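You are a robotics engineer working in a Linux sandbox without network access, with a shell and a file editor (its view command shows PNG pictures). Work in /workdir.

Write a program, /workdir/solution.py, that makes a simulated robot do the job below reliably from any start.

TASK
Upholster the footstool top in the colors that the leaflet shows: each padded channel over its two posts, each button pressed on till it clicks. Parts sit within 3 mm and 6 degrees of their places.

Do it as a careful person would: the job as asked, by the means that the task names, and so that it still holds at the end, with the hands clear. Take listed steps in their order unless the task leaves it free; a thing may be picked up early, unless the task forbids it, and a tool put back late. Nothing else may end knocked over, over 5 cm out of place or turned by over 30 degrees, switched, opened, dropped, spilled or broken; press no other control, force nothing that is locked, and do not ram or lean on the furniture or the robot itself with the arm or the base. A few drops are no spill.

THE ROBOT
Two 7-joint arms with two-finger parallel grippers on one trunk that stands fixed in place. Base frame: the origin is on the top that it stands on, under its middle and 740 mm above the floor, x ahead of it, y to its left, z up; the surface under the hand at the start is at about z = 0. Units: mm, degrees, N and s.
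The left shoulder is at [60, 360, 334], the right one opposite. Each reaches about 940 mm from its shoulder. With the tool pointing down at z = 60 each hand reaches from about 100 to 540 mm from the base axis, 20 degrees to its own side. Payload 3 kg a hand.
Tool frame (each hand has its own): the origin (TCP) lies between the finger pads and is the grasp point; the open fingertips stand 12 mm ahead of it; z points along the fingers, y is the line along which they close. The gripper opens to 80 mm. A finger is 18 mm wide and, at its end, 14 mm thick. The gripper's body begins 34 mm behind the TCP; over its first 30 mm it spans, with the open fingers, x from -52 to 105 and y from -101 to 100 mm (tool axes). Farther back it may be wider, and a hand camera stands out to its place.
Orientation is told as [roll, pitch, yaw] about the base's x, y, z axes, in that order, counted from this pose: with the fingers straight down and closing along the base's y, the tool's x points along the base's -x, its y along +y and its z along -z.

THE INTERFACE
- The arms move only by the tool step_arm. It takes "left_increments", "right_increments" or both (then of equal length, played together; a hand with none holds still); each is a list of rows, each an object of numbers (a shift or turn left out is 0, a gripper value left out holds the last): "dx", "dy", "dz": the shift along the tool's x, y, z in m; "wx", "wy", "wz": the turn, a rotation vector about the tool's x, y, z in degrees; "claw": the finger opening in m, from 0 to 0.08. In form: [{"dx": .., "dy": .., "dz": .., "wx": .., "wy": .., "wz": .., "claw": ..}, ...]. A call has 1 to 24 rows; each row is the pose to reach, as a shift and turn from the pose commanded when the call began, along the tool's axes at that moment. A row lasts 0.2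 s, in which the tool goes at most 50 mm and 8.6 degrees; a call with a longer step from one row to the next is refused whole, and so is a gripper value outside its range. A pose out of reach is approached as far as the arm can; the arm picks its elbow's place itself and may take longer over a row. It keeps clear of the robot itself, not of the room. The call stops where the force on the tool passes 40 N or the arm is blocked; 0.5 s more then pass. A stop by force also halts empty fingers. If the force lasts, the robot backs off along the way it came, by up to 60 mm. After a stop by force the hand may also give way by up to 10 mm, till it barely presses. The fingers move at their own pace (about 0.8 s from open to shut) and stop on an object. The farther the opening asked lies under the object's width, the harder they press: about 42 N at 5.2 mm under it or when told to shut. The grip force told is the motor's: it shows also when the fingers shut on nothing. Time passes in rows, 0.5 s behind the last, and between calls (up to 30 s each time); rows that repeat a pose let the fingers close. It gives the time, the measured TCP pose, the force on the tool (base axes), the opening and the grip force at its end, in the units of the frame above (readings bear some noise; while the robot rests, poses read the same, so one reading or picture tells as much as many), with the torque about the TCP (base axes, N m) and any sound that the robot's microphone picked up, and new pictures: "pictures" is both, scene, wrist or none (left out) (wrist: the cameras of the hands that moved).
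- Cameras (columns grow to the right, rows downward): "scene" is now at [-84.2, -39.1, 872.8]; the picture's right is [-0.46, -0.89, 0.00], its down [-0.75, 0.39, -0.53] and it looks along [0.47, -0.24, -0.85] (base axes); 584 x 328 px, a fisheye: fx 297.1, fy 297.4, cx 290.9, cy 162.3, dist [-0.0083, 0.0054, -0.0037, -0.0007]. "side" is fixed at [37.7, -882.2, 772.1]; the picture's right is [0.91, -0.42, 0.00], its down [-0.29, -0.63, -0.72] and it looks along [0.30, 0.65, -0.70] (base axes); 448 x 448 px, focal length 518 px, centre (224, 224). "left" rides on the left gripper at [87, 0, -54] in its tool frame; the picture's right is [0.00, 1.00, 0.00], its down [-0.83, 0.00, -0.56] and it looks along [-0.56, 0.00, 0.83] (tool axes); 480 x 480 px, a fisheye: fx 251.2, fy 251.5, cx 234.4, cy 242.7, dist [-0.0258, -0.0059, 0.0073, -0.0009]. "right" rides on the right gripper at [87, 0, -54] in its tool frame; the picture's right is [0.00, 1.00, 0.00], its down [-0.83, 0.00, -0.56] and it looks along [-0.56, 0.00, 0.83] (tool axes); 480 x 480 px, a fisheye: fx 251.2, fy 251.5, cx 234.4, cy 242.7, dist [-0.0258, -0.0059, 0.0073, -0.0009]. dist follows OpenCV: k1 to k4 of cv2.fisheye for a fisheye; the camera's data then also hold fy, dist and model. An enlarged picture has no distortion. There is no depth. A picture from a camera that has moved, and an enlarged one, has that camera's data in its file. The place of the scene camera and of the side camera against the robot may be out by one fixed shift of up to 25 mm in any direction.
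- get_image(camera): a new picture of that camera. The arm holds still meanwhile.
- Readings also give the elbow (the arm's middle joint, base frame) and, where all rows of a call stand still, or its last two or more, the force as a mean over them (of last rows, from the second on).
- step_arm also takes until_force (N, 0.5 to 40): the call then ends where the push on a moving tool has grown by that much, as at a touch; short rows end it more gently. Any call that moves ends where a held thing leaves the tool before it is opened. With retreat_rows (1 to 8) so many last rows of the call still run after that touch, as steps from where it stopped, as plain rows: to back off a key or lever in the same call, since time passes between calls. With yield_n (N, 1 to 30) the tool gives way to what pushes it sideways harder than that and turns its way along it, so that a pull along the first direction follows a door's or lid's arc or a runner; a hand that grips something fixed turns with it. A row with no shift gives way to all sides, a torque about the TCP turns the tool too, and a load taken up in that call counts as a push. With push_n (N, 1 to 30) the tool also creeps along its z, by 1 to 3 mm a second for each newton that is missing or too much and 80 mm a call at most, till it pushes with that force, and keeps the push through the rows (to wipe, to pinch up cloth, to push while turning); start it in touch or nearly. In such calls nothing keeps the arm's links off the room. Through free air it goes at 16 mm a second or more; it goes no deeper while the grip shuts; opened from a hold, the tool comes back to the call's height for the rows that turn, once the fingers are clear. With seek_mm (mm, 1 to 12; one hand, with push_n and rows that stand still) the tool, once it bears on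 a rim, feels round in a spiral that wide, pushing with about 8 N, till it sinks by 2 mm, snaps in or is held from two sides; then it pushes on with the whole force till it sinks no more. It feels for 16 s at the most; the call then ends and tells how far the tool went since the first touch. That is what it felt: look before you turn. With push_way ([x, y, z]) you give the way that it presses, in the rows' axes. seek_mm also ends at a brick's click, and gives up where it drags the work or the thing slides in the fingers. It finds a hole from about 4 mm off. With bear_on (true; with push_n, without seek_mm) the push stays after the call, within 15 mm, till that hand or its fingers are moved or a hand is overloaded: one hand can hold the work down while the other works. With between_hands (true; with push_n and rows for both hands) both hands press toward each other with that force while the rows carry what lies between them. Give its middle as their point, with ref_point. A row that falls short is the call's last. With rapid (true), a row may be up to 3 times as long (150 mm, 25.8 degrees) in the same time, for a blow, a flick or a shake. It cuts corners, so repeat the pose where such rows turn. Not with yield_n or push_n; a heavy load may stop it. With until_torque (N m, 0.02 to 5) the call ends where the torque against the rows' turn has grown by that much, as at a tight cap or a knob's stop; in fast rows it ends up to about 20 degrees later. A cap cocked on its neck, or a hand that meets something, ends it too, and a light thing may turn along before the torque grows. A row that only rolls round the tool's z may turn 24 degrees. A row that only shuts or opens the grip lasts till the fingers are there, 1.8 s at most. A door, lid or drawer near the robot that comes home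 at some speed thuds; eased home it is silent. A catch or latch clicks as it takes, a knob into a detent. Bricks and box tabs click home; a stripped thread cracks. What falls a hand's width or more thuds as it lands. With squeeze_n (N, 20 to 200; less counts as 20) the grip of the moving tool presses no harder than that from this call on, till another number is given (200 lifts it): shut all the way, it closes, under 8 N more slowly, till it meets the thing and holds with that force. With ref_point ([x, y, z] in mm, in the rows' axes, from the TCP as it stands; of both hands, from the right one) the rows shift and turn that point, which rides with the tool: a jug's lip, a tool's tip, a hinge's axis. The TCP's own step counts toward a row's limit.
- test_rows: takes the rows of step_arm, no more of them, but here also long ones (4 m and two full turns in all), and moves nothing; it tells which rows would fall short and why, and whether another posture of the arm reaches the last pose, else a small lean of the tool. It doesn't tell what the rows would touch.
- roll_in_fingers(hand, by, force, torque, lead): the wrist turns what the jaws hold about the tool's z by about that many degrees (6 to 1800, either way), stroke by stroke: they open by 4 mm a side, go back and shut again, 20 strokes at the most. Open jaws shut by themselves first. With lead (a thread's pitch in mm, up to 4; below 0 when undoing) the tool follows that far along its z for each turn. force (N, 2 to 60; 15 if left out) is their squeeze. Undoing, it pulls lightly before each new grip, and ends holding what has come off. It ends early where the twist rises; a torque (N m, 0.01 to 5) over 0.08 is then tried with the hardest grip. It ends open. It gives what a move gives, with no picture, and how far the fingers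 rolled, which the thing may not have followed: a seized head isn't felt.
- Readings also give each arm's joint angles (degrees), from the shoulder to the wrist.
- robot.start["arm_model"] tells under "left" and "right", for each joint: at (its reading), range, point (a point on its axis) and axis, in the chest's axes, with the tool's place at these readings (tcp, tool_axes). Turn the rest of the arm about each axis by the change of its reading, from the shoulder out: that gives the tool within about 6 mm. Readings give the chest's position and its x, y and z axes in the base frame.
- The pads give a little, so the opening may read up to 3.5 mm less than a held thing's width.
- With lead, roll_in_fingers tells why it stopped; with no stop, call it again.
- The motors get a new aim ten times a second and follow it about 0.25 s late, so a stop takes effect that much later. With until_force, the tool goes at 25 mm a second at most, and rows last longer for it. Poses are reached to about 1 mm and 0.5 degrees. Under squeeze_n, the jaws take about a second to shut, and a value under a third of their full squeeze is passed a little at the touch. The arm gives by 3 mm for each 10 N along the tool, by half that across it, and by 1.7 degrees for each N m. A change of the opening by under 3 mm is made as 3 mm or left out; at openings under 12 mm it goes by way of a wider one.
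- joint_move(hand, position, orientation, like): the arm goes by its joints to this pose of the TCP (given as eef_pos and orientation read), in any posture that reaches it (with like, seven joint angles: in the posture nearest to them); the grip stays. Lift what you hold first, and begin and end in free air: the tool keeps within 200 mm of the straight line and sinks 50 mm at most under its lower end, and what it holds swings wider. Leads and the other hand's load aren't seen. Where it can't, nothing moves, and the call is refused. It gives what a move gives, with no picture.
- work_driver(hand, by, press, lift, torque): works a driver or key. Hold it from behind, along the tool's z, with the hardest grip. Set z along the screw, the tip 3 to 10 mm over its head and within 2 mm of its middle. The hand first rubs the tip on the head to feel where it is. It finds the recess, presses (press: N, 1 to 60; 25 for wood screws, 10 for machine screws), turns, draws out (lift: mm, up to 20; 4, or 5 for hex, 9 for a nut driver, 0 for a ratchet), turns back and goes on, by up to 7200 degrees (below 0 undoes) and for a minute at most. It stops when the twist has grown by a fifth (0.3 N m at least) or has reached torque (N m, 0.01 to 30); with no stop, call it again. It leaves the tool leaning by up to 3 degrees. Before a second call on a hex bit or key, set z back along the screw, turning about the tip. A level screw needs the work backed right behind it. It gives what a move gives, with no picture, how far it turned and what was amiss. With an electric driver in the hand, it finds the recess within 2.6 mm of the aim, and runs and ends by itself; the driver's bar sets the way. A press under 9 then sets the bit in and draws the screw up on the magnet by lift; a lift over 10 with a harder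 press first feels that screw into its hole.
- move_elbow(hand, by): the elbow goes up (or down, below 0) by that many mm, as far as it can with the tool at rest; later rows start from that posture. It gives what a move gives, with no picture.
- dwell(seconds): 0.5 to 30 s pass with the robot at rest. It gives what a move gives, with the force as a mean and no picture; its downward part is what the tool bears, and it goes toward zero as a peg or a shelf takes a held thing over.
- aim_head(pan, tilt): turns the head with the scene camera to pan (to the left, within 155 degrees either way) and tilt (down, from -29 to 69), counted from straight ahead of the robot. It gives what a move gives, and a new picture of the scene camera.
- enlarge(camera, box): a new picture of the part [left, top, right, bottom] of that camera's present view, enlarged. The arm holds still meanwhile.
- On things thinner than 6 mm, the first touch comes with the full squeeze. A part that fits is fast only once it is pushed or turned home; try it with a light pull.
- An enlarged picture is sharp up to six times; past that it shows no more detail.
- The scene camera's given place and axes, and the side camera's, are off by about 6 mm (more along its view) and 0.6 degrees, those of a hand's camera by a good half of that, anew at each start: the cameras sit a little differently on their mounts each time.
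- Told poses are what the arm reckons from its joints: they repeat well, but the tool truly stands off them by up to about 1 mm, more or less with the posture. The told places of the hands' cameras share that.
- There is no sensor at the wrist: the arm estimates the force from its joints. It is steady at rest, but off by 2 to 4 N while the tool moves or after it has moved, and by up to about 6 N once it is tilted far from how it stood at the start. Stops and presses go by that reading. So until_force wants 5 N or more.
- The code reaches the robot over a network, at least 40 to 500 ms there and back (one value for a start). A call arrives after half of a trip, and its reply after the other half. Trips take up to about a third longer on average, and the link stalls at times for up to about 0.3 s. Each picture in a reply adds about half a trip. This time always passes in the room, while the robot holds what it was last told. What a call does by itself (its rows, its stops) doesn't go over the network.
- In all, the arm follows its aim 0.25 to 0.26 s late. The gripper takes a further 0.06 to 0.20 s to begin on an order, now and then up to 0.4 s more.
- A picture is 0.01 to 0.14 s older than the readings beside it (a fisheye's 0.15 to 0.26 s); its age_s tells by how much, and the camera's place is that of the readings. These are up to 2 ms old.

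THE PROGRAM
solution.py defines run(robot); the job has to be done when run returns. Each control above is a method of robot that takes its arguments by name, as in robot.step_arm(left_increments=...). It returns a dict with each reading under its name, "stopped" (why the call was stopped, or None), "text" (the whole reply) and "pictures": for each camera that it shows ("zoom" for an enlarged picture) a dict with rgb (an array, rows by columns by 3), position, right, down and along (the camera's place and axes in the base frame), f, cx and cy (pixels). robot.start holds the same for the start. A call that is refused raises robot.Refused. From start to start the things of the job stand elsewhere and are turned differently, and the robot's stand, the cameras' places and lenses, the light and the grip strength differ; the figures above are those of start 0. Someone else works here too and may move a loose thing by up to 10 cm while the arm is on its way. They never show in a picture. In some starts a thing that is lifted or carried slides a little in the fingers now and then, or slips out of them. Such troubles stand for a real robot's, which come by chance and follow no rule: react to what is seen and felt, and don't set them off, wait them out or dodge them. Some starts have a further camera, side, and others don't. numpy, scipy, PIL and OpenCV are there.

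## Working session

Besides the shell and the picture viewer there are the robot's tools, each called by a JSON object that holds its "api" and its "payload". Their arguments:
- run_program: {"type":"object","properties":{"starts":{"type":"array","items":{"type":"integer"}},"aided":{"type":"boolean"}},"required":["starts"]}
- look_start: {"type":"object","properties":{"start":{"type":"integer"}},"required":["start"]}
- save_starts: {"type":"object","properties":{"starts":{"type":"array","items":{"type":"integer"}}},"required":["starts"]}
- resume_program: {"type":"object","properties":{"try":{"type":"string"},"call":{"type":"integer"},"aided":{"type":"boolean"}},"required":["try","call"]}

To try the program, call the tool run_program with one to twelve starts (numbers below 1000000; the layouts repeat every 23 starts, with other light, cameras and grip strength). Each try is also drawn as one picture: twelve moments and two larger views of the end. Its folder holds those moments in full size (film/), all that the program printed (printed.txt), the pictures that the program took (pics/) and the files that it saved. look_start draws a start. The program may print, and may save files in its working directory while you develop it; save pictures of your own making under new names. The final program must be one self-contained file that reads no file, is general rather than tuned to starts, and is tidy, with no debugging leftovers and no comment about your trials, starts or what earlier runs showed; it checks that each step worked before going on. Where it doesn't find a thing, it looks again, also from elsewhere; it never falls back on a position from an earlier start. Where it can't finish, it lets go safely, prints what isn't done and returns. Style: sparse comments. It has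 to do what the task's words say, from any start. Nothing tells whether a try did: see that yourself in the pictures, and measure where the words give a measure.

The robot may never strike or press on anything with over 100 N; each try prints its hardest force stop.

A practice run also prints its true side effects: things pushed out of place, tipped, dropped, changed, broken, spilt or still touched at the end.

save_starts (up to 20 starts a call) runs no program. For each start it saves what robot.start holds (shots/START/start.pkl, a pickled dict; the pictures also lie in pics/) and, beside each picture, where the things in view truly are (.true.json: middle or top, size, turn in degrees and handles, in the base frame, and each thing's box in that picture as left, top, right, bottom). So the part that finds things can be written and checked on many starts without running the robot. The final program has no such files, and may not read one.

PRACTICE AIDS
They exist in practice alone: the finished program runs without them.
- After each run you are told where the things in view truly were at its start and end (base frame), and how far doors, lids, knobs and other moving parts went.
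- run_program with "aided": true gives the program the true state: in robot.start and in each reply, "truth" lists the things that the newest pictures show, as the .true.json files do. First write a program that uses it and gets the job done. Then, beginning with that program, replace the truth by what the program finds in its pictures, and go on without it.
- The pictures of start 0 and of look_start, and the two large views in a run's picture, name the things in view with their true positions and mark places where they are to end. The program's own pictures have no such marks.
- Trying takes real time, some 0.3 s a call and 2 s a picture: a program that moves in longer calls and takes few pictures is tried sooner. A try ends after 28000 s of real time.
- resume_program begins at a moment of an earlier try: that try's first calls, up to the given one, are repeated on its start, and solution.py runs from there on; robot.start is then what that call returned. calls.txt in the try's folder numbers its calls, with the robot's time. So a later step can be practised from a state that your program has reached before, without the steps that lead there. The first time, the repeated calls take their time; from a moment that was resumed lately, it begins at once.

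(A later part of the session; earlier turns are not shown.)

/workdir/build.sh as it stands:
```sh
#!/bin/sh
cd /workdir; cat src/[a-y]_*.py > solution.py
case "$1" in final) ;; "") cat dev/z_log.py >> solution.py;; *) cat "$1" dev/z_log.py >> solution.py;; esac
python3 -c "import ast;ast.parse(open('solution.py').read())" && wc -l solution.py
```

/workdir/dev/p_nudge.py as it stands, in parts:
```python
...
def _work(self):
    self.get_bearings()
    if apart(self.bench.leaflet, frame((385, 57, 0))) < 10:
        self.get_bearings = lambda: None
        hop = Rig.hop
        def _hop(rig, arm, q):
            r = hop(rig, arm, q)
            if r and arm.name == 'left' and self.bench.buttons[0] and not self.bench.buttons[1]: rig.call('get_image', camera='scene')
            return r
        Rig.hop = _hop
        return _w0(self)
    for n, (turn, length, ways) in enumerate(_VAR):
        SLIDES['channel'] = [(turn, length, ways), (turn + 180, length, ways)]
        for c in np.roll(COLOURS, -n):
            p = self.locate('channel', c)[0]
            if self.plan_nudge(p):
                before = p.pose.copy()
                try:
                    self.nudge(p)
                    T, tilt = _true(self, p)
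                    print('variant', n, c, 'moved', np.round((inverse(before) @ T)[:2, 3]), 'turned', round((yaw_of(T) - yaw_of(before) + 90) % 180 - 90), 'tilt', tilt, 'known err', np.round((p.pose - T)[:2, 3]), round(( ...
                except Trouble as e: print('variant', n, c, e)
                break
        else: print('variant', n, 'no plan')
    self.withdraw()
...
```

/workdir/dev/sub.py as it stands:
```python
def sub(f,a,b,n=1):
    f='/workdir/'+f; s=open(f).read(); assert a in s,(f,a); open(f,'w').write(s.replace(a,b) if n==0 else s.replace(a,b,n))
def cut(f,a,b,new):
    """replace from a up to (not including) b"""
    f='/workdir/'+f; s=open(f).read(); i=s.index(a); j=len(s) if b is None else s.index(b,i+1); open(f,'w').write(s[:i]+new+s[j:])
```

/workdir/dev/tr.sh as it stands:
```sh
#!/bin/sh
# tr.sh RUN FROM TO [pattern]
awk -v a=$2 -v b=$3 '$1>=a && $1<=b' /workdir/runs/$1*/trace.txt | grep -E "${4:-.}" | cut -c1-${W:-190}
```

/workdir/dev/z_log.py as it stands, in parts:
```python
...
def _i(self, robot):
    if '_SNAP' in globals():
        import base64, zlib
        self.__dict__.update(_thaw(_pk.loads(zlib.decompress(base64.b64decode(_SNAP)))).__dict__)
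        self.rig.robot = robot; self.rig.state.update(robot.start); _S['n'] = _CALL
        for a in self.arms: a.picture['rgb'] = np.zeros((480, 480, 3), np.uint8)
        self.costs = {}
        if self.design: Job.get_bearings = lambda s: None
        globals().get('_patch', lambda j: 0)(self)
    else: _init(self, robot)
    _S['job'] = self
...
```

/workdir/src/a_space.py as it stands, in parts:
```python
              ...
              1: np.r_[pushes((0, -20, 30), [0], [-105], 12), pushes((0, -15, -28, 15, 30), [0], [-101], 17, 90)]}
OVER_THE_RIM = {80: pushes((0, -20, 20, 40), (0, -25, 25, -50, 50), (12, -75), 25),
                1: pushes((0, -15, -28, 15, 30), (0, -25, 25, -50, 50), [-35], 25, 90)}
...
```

{"api": "run_program", "payload": {"starts": [542,515], "aided": true}}

```text
start 542: the program ran to its end; ended at 97 s after 51 calls; force stops 0; side effects: none; picture: runs/044_start542/film.png
truly, at the start (base frame, mm): footstool board middle [325.0, -80.0, 25.0], turned -47.0 degrees; padded channel middle [198.0, 47.0, 16.0], turned -46.0 degrees; padded channel middle [151.0, 111.0, 16.0], turned -43.0 degrees; padded channel middle [481.0, -359.0, 16.0], turned -33.0 degrees; padded channel middle [455.0, -219.0, 16.0], turned -49.0 degrees; covered button middle [39.0, 133.0, 7.0], turned -114.0 degrees; covered button middle [62.0, 202.0, 7.0], turned -69.0 degrees; covered button middle [134.0, -211.0, 7.0], turned -167.0 degrees; covered button middle [600.0, -372.0, 7.0], turned 175.0 degrees; covered button middle [621.0, -76.0, 7.0], turned -144.0 degrees; covered button middle [585.0, -193.0, 7.0], turned -93.0 degrees; covered button middle [235.0, -248.0, 7.0], turned -51.0 degrees; leaflet middle [458.0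, 119.0, 133.0], turned -50.0 degrees; wiring chart middle [680.0, 256.0, 195.0], turned 135.0 degrees
truly, at the end (base frame, mm): footstool board middle [325.0, -80.0, 25.0], turned -47.0 degrees; padded channel middle [198.0, 47.0, 16.0], turned -46.0 degrees; padded channel middle [151.0, 111.0, 16.0], turned -43.0 degrees; padded channel middle [481.0, -359.0, 16.0], turned -33.0 degrees; padded channel middle [455.0, -219.0, 16.0], turned -49.0 degrees; covered button middle [39.0, 133.0, 7.0], turned -114.0 degrees; covered button middle [62.0, 202.0, 7.0], turned -69.0 degrees; covered button middle [134.0, -211.0, 7.0], turned -167.0 degrees; covered button middle [600.0, -372.0, 7.0], turned 175.0 degrees; covered button middle [621.0, -76.0, 7.0], turned -144.0 degrees; covered button middle [585.0, -193.0, 7.0], turned -93.0 degrees; covered button middle [235.0, -248.0, 7.0], turned -51.0 degrees; leaflet middle [458.0, 119.0, 133.0], turned -50.0 degrees
#51 ~~~^^
  File "solution.py", line 2453, in _rc
    _SN[_S['n']] = _pk.dumps(_plain(self))
                   ~~~~~~~~~^^^^^^^^^^^^^^
AttributeError: Can't get local object '_work.<locals>.<lambda>'

During handling of the above exception, another exception occurred:

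Traceback (most recent call last):
  File "solution.py", line 2488, in run
    try: _run(robot)
         ~~~~^^^^^^^
  File "solution.py", line 2321, in run
    job.work()
    ~~~~~~~~^^
  File "solution.py", line 2343, in _work
    return _w0(self)
  File "solution.py", line 2315, in work
    self.persist(lambda: self.fit(kind, number), tries)
    ~~~~~~~~~~~~^^^^^^^^^^^^^^^^^^^^^^^^^^^^^^^^^^^^^^^
  File "solution.py", line 2292, in persist
    except (Trouble, self.rig.robot.Refused, ValueError, IndexError) as trouble:
                     ^^^^^^^^^^^^^^^^^^^^^^
AttributeError: 'NoneType' object has no attribute 'Refused'

views 16 cpu 31 MB 313

start 515: the program ran to its end; ended at 230 s after 122 calls; force stops 0; side effects: none; picture: runs/044_start515/film.png
truly, at the start (base frame, mm): footstool board middle [345.0, -153.0, 25.0], turned -94.0 degrees; padded channel middle [306.0, 61.0, 16.0], turned -81.0 degrees; padded channel middle [530.0, 156.0, 16.0], turned -85.0 degrees; padded channel middle [258.0, -454.0, 16.0], turned -110.0 degrees; padded channel middle [339.0, -344.0, 16.0], turned -95.0 degrees; covered button middle [185.0, 187.0, 7.0], turned 34.0 degrees; covered button middle [392.0, 147.0, 7.0], turned -135.0 degrees; covered button middle [402.0, 243.0, 7.0], turned 52.0 degrees; covered button middle [120.0, -113.0, 7.0], turned 141.0 degrees; covered button middle [606.0, -433.0, 7.0], turned 93.0 degrees; covered button middle [366.0, -601.0, 7.0], turned -38.0 degrees; covered button middle [389.0, -458.0, 7.0], turned -107.0 degrees; covered button middle [542.0, -499.0, 7.0], turned -121.0 degrees; leaflet middle [571.0, -164.0, 133.0], turned -90.0 degrees; wiring chart middle [811.0, -150.0, 195.0],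 turned 90.0 degrees
truly, at the end (base frame, mm): footstool board middle [345.0, -153.0, 25.0], turned -94.0 degrees; padded channel middle [303.0, 89.0, 16.0], turned -80.0 degrees; padded channel middle [523.0, 211.0, 16.0], turned -83.0 degrees; padded channel middle [263.0, -439.0, 16.0], turned -110.0 degrees; padded channel middle [338.0, -371.0, 16.0], turned -92.0 degrees; covered button middle [185.0, 187.0, 7.0], turned 34.0 degrees; covered button middle [392.0, 147.0, 7.0], turned -135.0 degrees; covered button middle [402.0, 243.0, 7.0], turned 52.0 degrees; covered button middle [120.0, -113.0, 7.0], turned 141.0 degrees; covered button middle [606.0, -433.0, 7.0], turned 93.0 degrees; covered button middle [366.0, -601.0, 7.0], turned -38.0 degrees; covered button middle [389.0, -458.0, 7.0], turned -107.0 degrees; covered button middle [542.0, -499.0, 7.0], turned -121.0 degrees
#63 variant 0 teal moved [29. -1.] turned 0 tilt 0 known err [-0.  0.] 0
#67 variant 1 cream the hand does not get down to the cream channel
#79 variant 2 grey moved [15.  0.] turned 0 tilt 0 known err [2. 5.] 0
#91 variant 3 orange moved [-26.  -2.] turned 3 tilt 0 known err [-1.  5.] 0
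#99 variant 4 teal moved [-1.  0.] turned 1 tilt 0 known err [ 0. -0.] -1
#107 variant 5 cream moved [55.  2.] turned 1 tilt 0 known err [-1.  0.] 0
#111 variant 6 teal the hand does not get down to the teal channel
#119 variant 7 orange the hand does not get down to the orange channel
#122 Not done: channel 1, channel 2, channel 3, channel 4, button 1, button 2, button 3, button 4, button 5, button 6, button 7, button 8
views 21 cpu 34 MB 314
```

```bash
cd /workdir && dev/tr.sh 044_start515 58 120 | cut -c1-250 | grep -v "view " | head -50; cat > /tmp/e.py <<'E'
exec(open('dev/sub.py').read())
sub('dev/p_nudge.py',"self.get_bearings = lambda: None","Job.get_bearings = lambda s: None")
sub('src/a_space.py','(12, -75), 25)','(12, -83), 25)')
sub('dev/p_nudge.py','[-75]','[-83]',0)
E
python3 /tmp/e.py; ./build.sh dev/p_nudge.py
```

```text
  63  113.0 PRINT variant 0 teal moved [29. -1.] turned 0 tilt 0 known err [-0.  0.] 0
  63  113.0 plan_nudge -> [left way0.3(522.8 231.4 39.4 y6.1 t20.0)[0.0, 0.0, 50.0][59.0, 14.0, -40.0, 153.0, -1.0, -2.0, 29.0] 80 [3.7, -34.8, 0.0]]
  63  113.0 nudge cream channel(530.8 156.8 0.0 y96.1 t0.0)0.65
  63  113.0  plan_nudge -> [left way0.3(522.8 231.4 39.4 y6.1 t20.0)[0.0, 0.0, 50.0][59.0, 14.0, -40.0, 153.0, -1.0, -2.0, 29.0] 80 [3.7, -34.8, 0.0]]
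  63  113.0  enter left way0.3(522.8 231.4 39.4 y6.1 t20.0)[0.0, 0.0, 50.0][59.0, 14.0, -40.0, 153.0, -1.0, -2.0, 29.0]
  67  121.2     ! step_arm stopped in row 17 (left hand): the force on the tool changed by as muc None [521.6, 231.0, 42.9] [-0.0, 1.0, -1.0]
  67  121.2 PRINT variant 1 cream the hand does not get down to the cream channel
  67  121.2 plan_nudge -> [right way1.4(245.6 -485.7 39.9 y69.5 t30.0)[0.0, 0.0, 50.0][35.0, 15.0, -25.0, 160.0, 137.0, -29.0, -198.0] 1 [8.4, 22.5, 0.0]]
  67  121.2 nudge grey channel(257.8 -452.9 0.0 y69.5 t0.0)0.76
  67  121.2  plan_nudge -> [right way1.4(245.6 -485.7 39.9 y69.5 t30.0)[0.0, 0.0, 50.0][35.0, 15.0, -25.0, 160.0, 137.0, -29.0, -198.0] 1 [8.4, 22.5, 0.0]]
  68  122.9  enter right way1.4(245.6 -485.7 39.9 y69.5 t30.0)[0.0, 0.0, 50.0][35.0, 15.0, -25.0, 160.0, 137.0, -29.0, -198.0]
  72  132.5      POSTURE [-31.0, 2.0, 0.0, 130.0, 68.0, 29.0, -129.0] [-18.0, 2.0, -13.0, 130.0, 69.0, 29.0, -129.0]
  79  143.9 PRINT variant 2 grey moved [15.  0.] turned 0 tilt 0 known err [2. 5.] 0
  79  143.9 plan_nudge -> [left way1.1(342.3 -310.3 39.8 y-95.1 t28.0)[0.0, 0.0, 50.0][43.0, 42.0, 25.0, 106.0, -0.0, 12.0, -37.0] 1 [-3.1, -34.9, 0.0]]
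  79  143.9 nudge orange channel(339.2 -345.2 0.0 y84.9 t0.0)0.82
  79  143.9  plan_nudge -> [left way1.1(342.3 -310.3 39.8 y-95.1 t28.0)[0.0, 0.0, 50.0][42.0, 42.0, 26.0, 106.0, -2.0, 12.0, -35.0] 1 [-3.1, -34.9, 0.0]]
  80  145.6  enter left way1.1(342.3 -310.3 39.8 y-95.1 t28.0)[0.0, 0.0, 50.0][42.0, 42.0, 26.0, 106.0, -2.0, 12.0, -35.0]
  81  148.0      POSTURE [-9.0, 1.0, -21.0, 130.0, 67.0, 29.0, -127.0] [-22.0, 1.0, -7.0, 130.0, 66.0, 29.0, -127.0]
  83  154.5      POSTURE [-22.0, 0.0, 13.0, 102.0, -1.0, 70.0, -54.0] [-15.0, 1.0, 6.0, 101.0, -1.0, 70.0, -54.0]
  91  169.3 PRINT variant 3 orange moved [-26.  -2.] turned 3 tilt 0 known err [-1.  5.] 0
  91  169.3 plan_nudge -> [left way0.6(345.6 133.0 37.0 y99.3 t0.0)[0.0, 0.0, 50.0][-67.0, 9.0, 100.0, 162.0, -25.0, 22.0, -205.0] 1 [5.7, -34.5, 0.0]]
  91  169.3 nudge teal channel(301.9 90.3 0.0 y99.3 t0.0)1.60
  91  169.3  plan_nudge -> [left way1.1(246.9 116.8 37.0 y-80.7 t0.0)[0.0, 0.0, 50.0][105.0, -19.0, -66.0, 170.0, -45.0, 24.0, 2.0] 1 [5.7, -34.5, 0.0]]
  91  169.3  enter left way1.1(246.9 116.8 37.0 y-80.7 t0.0)[0.0, 0.0, 50.0][105.0, -19.0, -66.0, 170.0, -45.0, 24.0, 2.0]
  97  179.8     ! step_arm stopped in row 3 (left hand): the force on the tool changed by as much None [247.6, 113.6, 37.0] [0.0, -1.0, -1.0]
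  99  182.2 PRINT variant 4 teal moved [-1.  0.] turned 1 tilt 0 known err [ 0. -0.] -1
  99  182.2 plan_nudge -> [left way2.1(529.5 168.8 40.0 y-173.9 t40.0)[0.0, 0.0, 50.0][38.0, 14.0, -16.0, 139.0, -121.0, 17.0, -33.0] 80 [-6.3, 59.7, 0.0]]
  99  182.2 nudge cream channel(530.8 156.8 0.0 y96.1 t0.0)0.65
  99  182.2  plan_nudge -> [left way2.0(529.5 168.8 40.0 y-173.9 t40.0)[0.0, 0.0, 50.0][24.0, 14.0, -2.0, 140.0, -120.0, 20.0, -36.0] 80 [-6.3, 59.7, 0.0]]
 100  184.1  enter left way2.0(529.5 168.8 40.0 y-173.9 t40.0)[0.0, 0.0, 50.0][24.0, 14.0, -2.0, 140.0, -120.0, 20.0, -36.0]
 107  197.7 PRINT variant 5 cream moved [55.  2.] turned 1 tilt 0 known err [-1.  0.] 0
 107  197.7 plan_nudge -> None
 107  197.7 plan_nudge -> None
 107  197.7 plan_nudge -> [left way1.1(312.2 167.0 40.0 y-168.8 t40.0)[0.0, 0.0, 30.0][50.0, -3.0, -3.0, 169.0, -104.0, 35.0, -21.0] 80 [6.8, -34.3, 0.0]]
 107  197.7 nudge teal channel(302.2 88.6 0.0 y101.2 t0.0)1.11
 107  197.7  plan_nudge -> [left way1.1(312.2 167.0 40.0 y-168.8 t40.0)[0.0, 0.0, 30.0][47.0, -3.0, 1.0, 169.0, -104.0, 35.0, -21.0] 80 [6.8, -34.3, 0.0]]
 107  197.7  enter left way1.1(312.2 167.0 40.0 y-168.8 t40.0)[0.0, 0.0, 30.0][47.0, -3.0, 1.0, 169.0, -104.0, 35.0, -21.0]
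 108  199.9      POSTURE [36.0, -2.0, 12.0, 169.0, -104.0, 34.0, -21.0] [47.0, -3.0, 1.0, 169.0, -104.0, 35.0, -21.0]
 111  204.2     ! step_arm stopped in row 13 (left hand): the force on the tool changed by as muc None [310.9, 166.8, 43.4] [-0.0, 0.0, -1.0]
 111  204.2 PRINT variant 6 teal the hand does not get down to the teal channel
 111  204.2 plan_nudge -> [right way1.1(360.6 -441.9 37.0 y-2.2 t0.0)[0.0, 0.0, 75.0][26.0, -22.0, -52.0, 170.0, -38.0, 30.0, 12.0] 80 [1.4, 35.0, 0.0]]
 111  204.2 nudge orange channel(338.5 -366.0 0.0 y87.8 t0.0)0.50
 111  204.2  plan_nudge -> [right way1.1(360.6 -441.9 37.0 y-2.2 t0.0)[0.0, 0.0, 75.0][26.0, -22.0, -52.0, 170.0, -38.0, 30.0, 12.0] 80 [1.4, 35.0, 0.0]]
 112  206.7  enter right way1.1(360.6 -441.9 37.0 y-2.2 t0.0)[0.0, 0.0, 75.0][26.0, -22.0, -52.0, 170.0, -38.0, 30.0, 12.0]
 119  223.2     ! step_arm stopped in row 22 (right hand): the force on the tool changed by as mu None [360.3, -441.6, 44.3] [1.0, -1.0, 0.0]
 119  223.2 PRINT variant 7 orange the hand does not get down to the orange channel
 119  223.2 withdraw
2493 solution.py
```

{"api": "run_program", "payload": {"starts": [542,515], "aided": true}}

```text
start 542: the program ran to its end; ended at 1254 s after 573 calls; force stops 1, the hardest at 40 N; side effects: none; picture: runs/045_start542/film.png
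truly, at the start (base frame, mm): footstool board middle [325.0, -80.0, 25.0], turned -47.0 degrees; padded channel middle [198.0, 47.0, 16.0], turned -46.0 degrees; padded channel middle [151.0, 111.0, 16.0], turned -43.0 degrees; padded channel middle [481.0, -359.0, 16.0], turned -33.0 degrees; padded channel middle [455.0, -219.0, 16.0], turned -49.0 degrees; covered button middle [39.0, 133.0, 7.0], turned -114.0 degrees; covered button middle [62.0, 202.0, 7.0], turned -69.0 degrees; covered button middle [134.0, -211.0, 7.0], turned -167.0 degrees; covered button middle [600.0, -372.0, 7.0], turned 175.0 degrees; covered button middle [621.0, -76.0, 7.0], turned -144.0 degrees; covered button middle [585.0, -193.0, 7.0], turned -93.0 degrees; covered button middle [235.0, -248.0, 7.0], turned -51.0 degrees; leaflet middle [458.0, 119.0, 133.0], turned -50.0 degrees; wiring chart middle [680.0, 256.0, 195.0], turned 135.0 degrees
truly, at the end (base frame, mm): footstool board middle [326.0, -80.0, 25.0], turned -47.0 degrees; padded channel middle [266.0, -18.0, 30.0], turned -46.0 degrees; padded channel middle [306.0, -59.0, 30.0], turned -47.0 degrees; padded channel middle [344.0, -99.0, 30.0], turned -47.0 degrees; padded channel middle [383.0, -141.0, 30.0], turned -47.0 degrees; covered button middle [305.0, 426.0, 7.0], turned -11.0 degrees; covered button middle [236.0, -47.0, 50.0], turned -167.0 degrees; covered button middle [275.0, -88.0, 50.0], turned 35.0 degrees; covered button middle [336.0, -30.0, 50.0], turned -133.0 degrees; covered button middle [375.0, -71.0, 50.0], turned -146.0 degrees; covered button middle [314.0, -129.0, 50.0], turned -53.0 degrees; covered button middle [414.0, -112.0, 50.0], turned -88.0 degrees; covered button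 middle [353.0, -170.0, 50.0], turned -36.0 degrees
#63 the teal channel slipped out of the fingers
#92 no hand gets at the teal channel
#97 no hand gets at the teal channel
#101 no hand gets at the teal channel
#106 no hand gets at the teal channel
#111 no hand gets at the teal channel
#273 the cream button is not where it was
#285 no hand gets at the cream button
#289 no hand gets at the cream button
#293 no hand gets at the cream button
#300 no hand gets at the cream button
#308 no hand gets at the cream button
#524 no hand gets at the cream button
#527 no hand gets at the cream button
#533 no hand gets at the cream button
#539 no hand gets at the cream button
#547 no hand gets at the cream button
#565 no hand gets at the cream button
#571 Not done: button 2
views 103 cpu 376 MB 361

start 515: the program ran to its end; ended at 236 s after 127 calls; force stops 0; side effects: none; picture: runs/045_start515/film.png
truly, at the start (base frame, mm): footstool board middle [345.0, -153.0, 25.0], turned -94.0 degrees; padded channel middle [306.0, 61.0, 16.0], turned -81.0 degrees; padded channel middle [530.0, 156.0, 16.0], turned -85.0 degrees; padded channel middle [258.0, -454.0, 16.0], turned -110.0 degrees; padded channel middle [339.0, -344.0, 16.0], turned -95.0 degrees; covered button middle [185.0, 187.0, 7.0], turned 34.0 degrees; covered button middle [392.0, 147.0, 7.0], turned -135.0 degrees; covered button middle [402.0, 243.0, 7.0], turned 52.0 degrees; covered button middle [120.0, -113.0, 7.0], turned 141.0 degrees; covered button middle [606.0, -433.0, 7.0], turned 93.0 degrees; covered button middle [366.0, -601.0, 7.0], turned -38.0 degrees; covered button middle [389.0, -458.0, 7.0], turned -107.0 degrees; covered button middle [542.0, -499.0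, 7.0], turned -121.0 degrees; leaflet middle [571.0, -164.0, 133.0], turned -90.0 degrees; wiring chart middle [811.0, -150.0, 195.0], turned 90.0 degrees
truly, at the end (base frame, mm): footstool board middle [345.0, -153.0, 25.0], turned -94.0 degrees; padded channel middle [312.0, 63.0, 16.0], turned -70.0 degrees; padded channel middle [524.0, 198.0, 16.0], turned -77.0 degrees; padded channel middle [264.0, -439.0, 16.0], turned -110.0 degrees; padded channel middle [337.0, -371.0, 16.0], turned -94.0 degrees; covered button middle [185.0, 187.0, 7.0], turned 34.0 degrees; covered button middle [392.0, 147.0, 7.0], turned -135.0 degrees; covered button middle [402.0, 243.0, 7.0], turned 52.0 degrees; covered button middle [120.0, -113.0, 7.0], turned 141.0 degrees; covered button middle [606.0, -433.0, 7.0], turned 93.0 degrees; covered button middle [366.0, -601.0, 7.0], turned -38.0 degrees; covered button middle [389.0, -458.0, 7.0], turned -107.0 degrees; covered button middle [542.0, -499.0, 7.0], turned -121.0 degrees
#63 variant 0 teal moved [27. -1.] turned 0 tilt 0 known err [0. 1.] 0
#70 variant 1 cream moved [-13.  -0.] turned 1 tilt 0 known err [1. 1.] 0
#81 variant 2 grey moved [15. -1.] turned 0 tilt 0 known err [0. 5.] 0
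#93 variant 3 orange moved [-26.   0.] turned 1 tilt 0 known err [-1.  3.] 0
#100 variant 4 teal moved [-4. -1.] turned 2 tilt 0 known err [ 0. -1.] 0
#108 variant 5 cream moved [54.  3.] turned 6 tilt 0 known err [-1. -1.] 0
#116 variant 6 teal moved [-15.  -2.] turned 6 tilt 0 known err [-2. -2.] 6
#124 variant 7 teal moved [-6. -4.] turned 9 tilt 0 known err [-1. -2.] 0
#127 Not done: channel 1, channel 2, channel 3, channel 4, button 1, button 2, button 3, button 4, button 5, button 6, button 7, button 8
views 24 cpu 35 MB 314
```

```bash
cd /workdir; dev/tr.sh 045_start542 52 135 | cut -c1-230 | grep -v "view \|POSTURE" | head -70; echo ...; dev/tr.sh 045_start542 250 312 | cut -c1-230| head -70; grep -n "LEAFLET\|40 N\|passed" runs/045_start542/trace.txt | cut -c1-200
```

```text
  52  104.2   enter right way0.1(199.1 48.0 31.0 y44.5 t0.0)[0.0, 0.0, 50.0][71.0, 7.0, -0.0, 151.0, -0.0, 22.0, 27.0]
  56  107.4   sight -> teal channel(199.0 46.9 0.0 y134.5 t0.0)2.50
  58  110.9   sight -> teal channel(198.7 47.0 0.0 y134.5 t0.0)2.50
  61  116.1   check_load -> teal channel(-0.5 -0.4 31.3 y89.8 t0.0)1.00
  62  119.0  thread right (-84.8 0.0 14.0 y-0.0 t0.0)
  62  119.0   enter right way0.0(266.2 -18.4 45.3 y43.2 t0.0)[0.0, 0.0, 50.0][59.0, 1.0, 0.0, 157.0, 0.0, 23.0, 16.0]
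  63  120.4       SLIP joint_move stopped (right hand): the held thing left the tool; the commanded pose is now the measured None teal channel(234.3 18.4 82.2 y-46.0 t0.4)1.00 [266.2, -18.4,
  63  120.4 PRINT the teal channel slipped out of the fingers
  63  120.4 examine teal channel(234.3 18.4 82.2 y-46.0 t0.4)0.00
  63  120.4  survey [234.3, 18.4, 42.0] 100 250
  76  145.8  find_fallen [v19 v20 v21] channel teal [234.3, 18.4, 42.0] 160 -> (212.3 40.0 17.8 y138.7 t3.3) up1.00 0.79
  76  145.8  survey [212.3, 40.0, 17.8] 70 190
  87  169.2  find_fallen [v22 v23 v24] channel teal [212.3, 40.0, 17.8] 40 -> (212.1 40.3 16.4 y138.7 t4.7) up1.00 0.76
  87  169.2 examine -> Trueteal channel(213.1 39.4 0.5 y138.7 t4.7)1.00 up1.00 err [0.1, 0.3, 0.4] true tilt 0
  87  169.2 lay_channel 0
  87  169.2  nudge teal channel(213.1 39.4 0.0 y138.7 t0.0)2.00
  87  169.2   plan_nudge -> None
  87  169.2   scout
  92  180.7 PRINT no hand gets at the teal channel
  92  180.7 lay_channel 0
  92  180.7  nudge teal channel(213.1 39.4 0.0 y138.7 t0.0)2.00
  92  180.7   plan_nudge -> None
  92  180.7   scout
  97  189.9 PRINT no hand gets at the teal channel
  97  189.9 lay_channel 0
  97  189.9  nudge teal channel(213.1 39.4 0.0 y138.7 t0.0)2.00
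  97  189.9   plan_nudge -> None
  97  189.9   scout
 101  198.3 PRINT no hand gets at the teal channel
 101  198.3 lay_channel 0
 101  198.3  nudge teal channel(213.1 39.4 0.0 y138.7 t0.0)2.00
 101  198.3   plan_nudge -> None
 101  198.3   scout
 106  210.9 PRINT no hand gets at the teal channel
 106  210.9 lay_channel 0
 106  210.9  nudge teal channel(213.1 39.4 0.0 y138.7 t0.0)2.00
 106  210.9   plan_nudge -> None
 106  210.9   scout
 111  222.0 PRINT no hand gets at the teal channel
 111  222.0 lay_channel 1
 111  222.0  pick right cream channel(151.5 110.5 0.0 y136.9 t0.0)0.89 grip0/0/0 way0.2(151.5 110.5 31.0 y-133.1 t0.0)[0.0, 0.0, 50.0][79.0, 13.0, -0.0, 142.0, -0.0, 26.0, -148.0]
 112  224.9   enter right way0.2(151.5 110.5 31.0 y-133.1 t0.0)[0.0, 0.0, 50.0][79.0, 13.0, -0.0, 142.0, -0.0, 26.0, -148.0]
 122  244.0   sight -> cream channel(150.8 110.7 0.0 y137.1 t0.0)2.50
 124  247.6   sight -> cream channel(151.0 110.9 0.0 y137.1 t0.0)2.50
 127  252.8   check_load -> cream channel(-0.4 -0.5 30.7 y90.0 t0.0)1.00
 128  255.8  thread right (-28.2 0.0 14.0 y-0.0 t0.0)
 128  255.8   enter right way0.0(306.2 -59.4 44.7 y-136.7 t0.0)[0.0, 0.0, 50.0][51.0, -1.0, -0.0, 158.0, -0.0, 22.0, -173.0]
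 132  259.1   check_load -> cream channel(-0.4 -0.5 30.8 y90.0 t0.1)1.00
 132  259.1   track -> True(325.4 -81.2 0.2 y-46.6 t0.0)
 134  262.5   check_load -> cream channel(-0.4 -0.5 30.8 y90.0 t0.0)1.00
 134  262.5   track -> True(325.2 -80.2 0.3 y-46.6 t0.0)
...
 252  473.7      ! step_arm stopped in row 7 (right hand): the force on the tool passed its limit  snap [236.1, -46.3, 68.9] [1.0, 1.0, -1.0]
 252  473.7  press -> 12 56.85
 253  475.3 fit_button 1
 253  475.3  pick left cream button(315.8 335.1 0.0 y110.3 t0.0)0.92 grip-10/0/-22 way18.0(297.4 347.3 16.1 y56.3 t10.0)[0.0, 0.0, 15.0][82.0, 15.0, -43.0, 170.0, 104.0, 0.0, -8.0]
 254  496.9   enter left way18.0(297.4 347.3 16.1 y56.3 t10.0)[0.0, 0.0, 15.0][82.0, 15.0, -43.0, 170.0, 104.0, 0.0, -8.0]
 267  518.2       POSTURE [43.0, 1.0, -17.0, 170.0, 109.0, -11.0, -26.0] [53.0, 2.0, -27.0, 170.0, 111.0, -11.0, -28.0]
 273  522.2    view 60 (294.9 343.8 55.6 y56.5 t9.8)
 273  522.2 PRINT the cream button is not where it was
 273  522.2 fit_button 1
 273  522.2  nudge cream button(303.1 421.9 0.0 y34.7 t0.0)0.54
 273  522.2   plan_nudge -> None
 273  522.2   scout
 285  559.8    view 61 (346.1 253.8 326.7 y-4.7 t1.5)
 285  559.8 PRINT no hand gets at the cream button
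 285  559.8 fit_button 1
 285  559.8  nudge cream button(305.4 426.6 0.0 y-0.7 t0.0)0.66
 285  559.8   plan_nudge -> None
 285  559.8   scout
 289  584.2    view 62 (285.0 256.1 329.2 y-90.5 t14.4)
 289  584.2 PRINT no hand gets at the cream button
 289  584.2 fit_button 1
 289  584.2  nudge cream button(305.8 425.6 0.0 y176.5 t0.0)0.84
 289  584.2   plan_nudge -> None
 289  584.2   scout
 293  610.4    view 63 (296.8 366.7 251.3 y-14.2 t14.5)
 293  610.4 PRINT no hand gets at the cream button
 293  610.4 fit_button 1
 293  610.4  nudge cream button(305.8 426.2 0.0 y28.2 t0.0)0.98
 293  610.4   plan_nudge -> None
 293  610.4   scout
 298  641.8       POSTURE [-43.0, -1.0, 13.0, 123.0, 4.0, 61.0, -130.0] [-30.0, -1.0, -0.0, 123.0, 3.0, 61.0, -130.0]
 300  643.1    view 64 (518.3 -617.6 311.3 y97.8 t3.6)
 300  643.1 PRINT no hand gets at the cream button
 300  643.1 fit_button 1
 300  643.1  nudge cream button(305.8 426.2 0.0 y28.2 t0.0)0.98
 300  643.1   plan_nudge -> None
 300  643.1   scout
 302  676.4       POSTURE [18.0, 15.0, 21.0, 27.0, -11.0, 118.0, 38.0] [22.0, 14.0, 13.0, 27.0, -7.0, 117.0, 37.0]
 303  678.8       POSTURE [19.0, -20.0, 73.0, 23.0, -20.0, 101.0, 15.0] [15.0, -23.0, 65.0, 23.0, -8.0, 100.0, 13.0]
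 304  681.7       POSTURE [13.0, -61.0, 101.0, 18.0, 1.0, 83.0, -13.0] [12.0, -60.0, 108.0, 18.0, -6.0, 83.0, -12.0]
 308  688.4    view 65 (-189.2 316.5 242.9 y175.7 t14.0)
 308  688.4 PRINT no hand gets at the cream button
 308  688.4 fit_button 2
 308  688.4  pick right orange button(62.4 203.2 0.0 y35.1 t0.0)2.84 grip-10/0/0 way0.6(62.4 203.2 16.1 y125.1 t10.0)[0.0, 0.0, 50.0][82.0, 23.0, 8.0, 130.0, 9.0, 18.0, -46.0]
 309  692.0   enter right way0.6(62.4 203.2 16.1 y125.1 t10.0)[0.0, 0.0, 50.0][82.0, 23.0, 8.0, 130.0, 9.0, 18.0, -46.0]
 310  699.0       POSTURE [35.0, -37.0, 89.0, 73.0, -26.0, 104.0, -14.0] [-10.0, -95.0, 15.0, 70.0, 59.0, 121.0, -63.0]
1:   1    1.5     LEAFLET (458, 119, -50) step_arm [32.0, 28.0, 8.0, 68.0, -4.0, 84.0, 40.0]
197: 252  473.7      ! step_arm stopped in row 7 (right hand): the force on the tool passed its limit  snap [236.1, -46.3, 68.9] [1.0, 1.0, -1.0]
```

View /workdir/runs/045_start542/film.png

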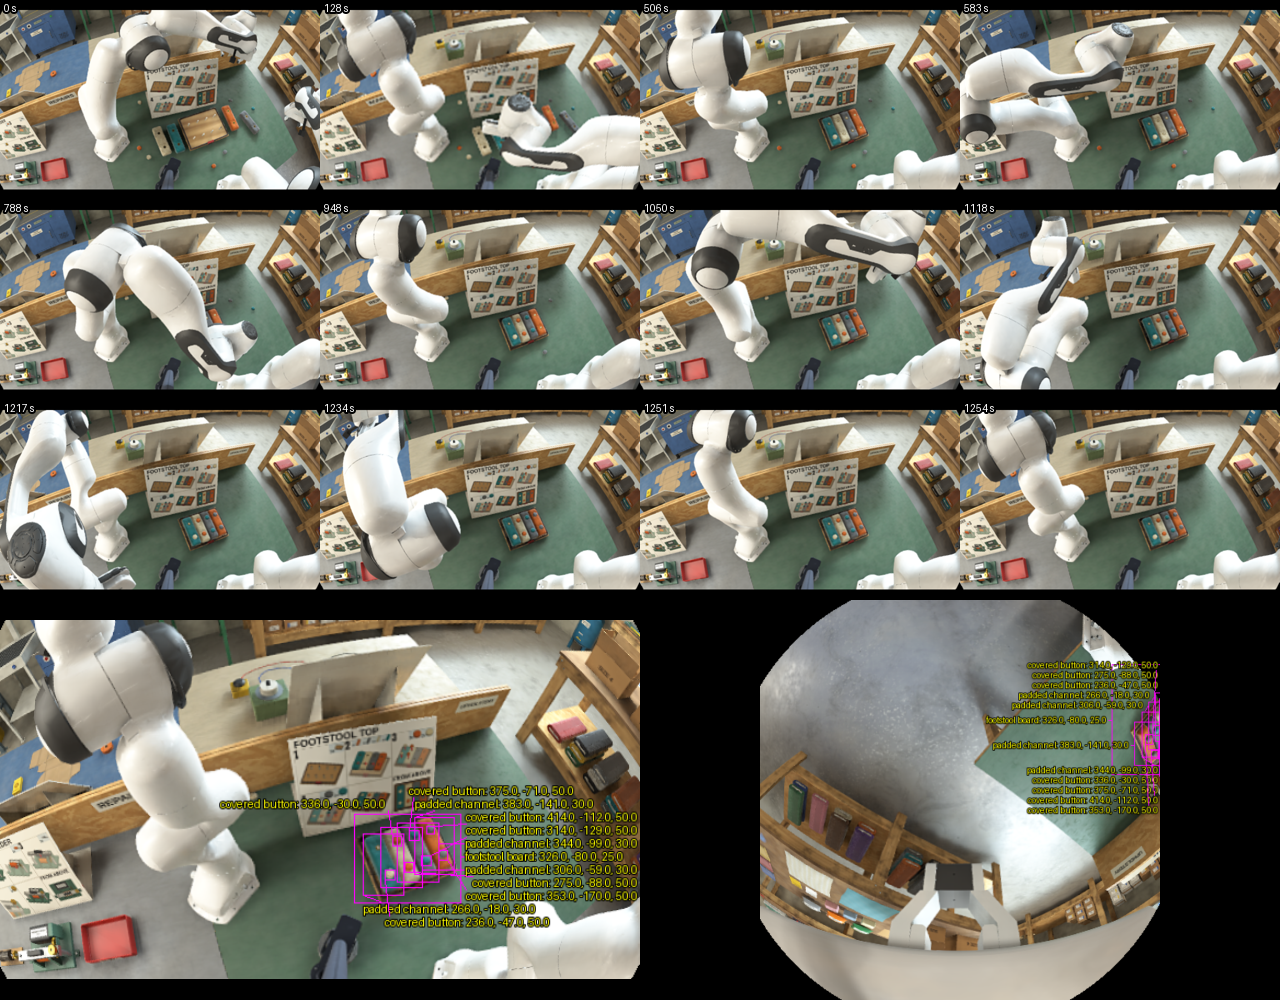

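```bash
cd /workdir && export OMP_NUM_THREADS=1 OPENBLAS_NUM_THREADS=1; ./build.sh final && cp solution.py solution_final_C.py && cp -r src src_bak8 && diff solution_final_B.py solution.py; python3 -m pyflakes solution.py 2>/dev/null; (timeout 60 python3 dev/dry.py 0 still 0 > v/d1.txt 2>&1 & BLIND=left timeout 60 python3 dev/dry.py 0 still 2 > v/d2.txt 2>&1; wait); cat v/d1.txt v/d2.txt
```

```text
2323 solution.py
397a398,400
>                 # Near the ends of its joints the arm comes back from the gate in another posture.
>                 arrival = self.arm.solve(angles[None], goals[index[i]], 14)[0]
>                 extra += max(0, -self.whole(arrival, CLOSE, False)[0, 0])
408a412
>         regain = np.maximum((.05, .1, .03, .5), -at_ends / (100 + 50 * ease))
414c418
<             near_ends = (at_ends - 1.5 + away[..., None] * (.05, .1, .03, .5)).min(1)
---
>             near_ends = (at_ends - 1.5 + away[..., None] * regain).min(1)
515,524c519,534
< def pushes(leans, shifts, ahead, height):
<     """Poses of the tool for sliding a part along its y, with the TCP that far ahead of the part's middle."""
<     return np.array([frame((0, y, 0), turn) @ tool((shift, 0, height + fingertip_depth(lean)), 0, lean)
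<                      for lean, shift, y, turn in itertools.product(leans, shifts, ahead, (0, 180))])
< 
< 
< # By opening: shut fingers push with their back, open ones with the back or the pad of one finger.
< PUSHES = {'channel': {1: pushes((0, -20, 30), [0], [-105], 12), 80: pushes((0, -20, 30), [0], [-145], 12)},
<           'button': {80: pushes((0, -15, -28, -31, 25, 45), (0, -5, 5, -9, 9, -11.5), (24.5, -71), 2.5)}}
< SLIDE = {'channel': 90, 'button': 45}
---
> def pushes(leans, shifts, ahead, height, turn=0):
>     """Poses of the tool for sliding a part along y, with the TCP that far ahead of the part's middle."""
>     return np.array([frame((0, y, 0), flip) @ tool((shift, 0, height + fingertip_depth(lean)), turn, lean)
>                      for lean, shift, y, flip in itertools.product(leans, shifts, ahead, (0, 180))])
> 
> 
> # By opening: open fingers push with the back or the pad of one of them, shut ones with their back or their edge.
> LENGTHWISE = {80: pushes((0, -20, 30), [0], [-145], 12),
>               1: np.r_[pushes((0, -20, 30), [0], [-105], 12), pushes((0, -15, -28, 15, 30), [0], [-101], 17, 90)]}
> OVER_THE_RIM = {80: pushes((0, -20, 20, 40), (0, -25, 25, -50, 50), (12, -83), 25),
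>                 1: pushes((0, -15, -28, 15, 30), (0, -25, 25, -50, 50), [-35], 25, 90)}
> ANY_WAY = {80: pushes((0, -15, -28, -31, 25, 45), (0, -5, 5, -9, 9, -11.5), (24.5, -71), 2.5)}
> # Direction from the part's y, length, pushes.
> SLIDES = {'channel': [(turn, length, LENGTHWISE) for turn in (0, 180) for length in (90, 45)]
>           + [(turn, length, OVER_THE_RIM) for turn in (90, 270) for length in (60, 35, 24)],
>           'button': [(turn, 45, ANY_WAY) for turn in range(0, 360, 2)]}
1908c1918,1920
<         for grip, arm in itertools.product(GRIPS[part.kind], self.arms):
---
>         for again, grip, arm in itertools.product(range(3), GRIPS[part.kind], self.arms):
>             if again and best and best[2].cost < 8:
>                 break
1972,1973c1984,1989
<         bench, options = self.bench, []
<         others = bench.solids() + bench.loose(part)
---
>         def runs_into(blocks, slide):
>             track = [replace(part, pose=shifted(part.pose, share * slide)).balls() for share in (0, .5, 1)]
>             gaps = [(distances(blocks, balls[:, :3]).min(1) - balls[:, 3]).min() for balls in track]
>             return min(gaps) < min(0, gaps[0] - 2)
> 
>         solids, loose, options = self.bench.solids(), self.bench.loose(part), []
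1975a1992
>             spaces = {opening: self.space(arm, part.pose[:3, 3], opening, taking=part) for opening in (1, 80)}
1977d1993
<             spaces = {opening: self.space(arm, part.pose[:3, 3], opening, taking=part) for opening in PUSHES[part.kind]}
1979c1995
<             for turn in range(0, 360, 180 if part.kind == 'channel' else 2):
---
>             for turn, length, ways in SLIDES[part.kind]:
1981,1983c1997
<                 slide = SLIDE[part.kind] * start[:3, 1]
<                 track = [replace(part, pose=shifted(start, share * slide)).balls() for share in (0, .5, 1)]
<                 gaps = [(distances(others, balls[:, :3]).min(1) - balls[:, 3]).min() for balls in track]
---
>                 slide = length * start[:3, 1]
1985c1999
<                 if min(gaps) < min(0, gaps[0] - 2) or room < min(0, cramped + 2):
---
>                 if room < min(0, cramped + 2) or runs_into(solids, slide):
1987,1990c2001,2005
<                 for opening, space in spaces.items():
<                     goals, off_centre = start @ PUSHES[part.kind][opening], PUSHES[part.kind][opening][:, 0, 3]
<                     costs = np.maximum(space.squeeze(goals), space.squeeze(shifted(goals, slide)))
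<                     costs += (off_centre / 10) ** 2 - min(room, 8) / 2
---
>                 drawback = 20 * runs_into(solids + loose, slide) - min(room, 8) / 2
>                 for opening, poses in ways.items():
>                     goals, off_centre = start @ poses, poses[:, 0, 3] / (10 if part.kind == 'button' else 20)
>                     costs = np.maximum(spaces[opening].squeeze(goals), spaces[opening].squeeze(shifted(goals, slide)))
>                     costs += drawback + off_centre ** 2
2006c2021
<         way = self.home_in(arm, part, way)
---
>         way = self.home_in(arm, part, way) if part.kind == 'button' else way
2007a2023
>         self.bar(arm, way.goal)
2010c2026
<         part.pose = shifted(part.pose, moved - 4 * unit(moved))
---
>         part.pose, part.score = shifted(part.pose, moved - 4 * unit(moved)), .5
0 OK   36s 259 calls nudge(169,-335) rb(186,-372)-20/-4/22:2.0
2 OK   13s 239 calls 
```

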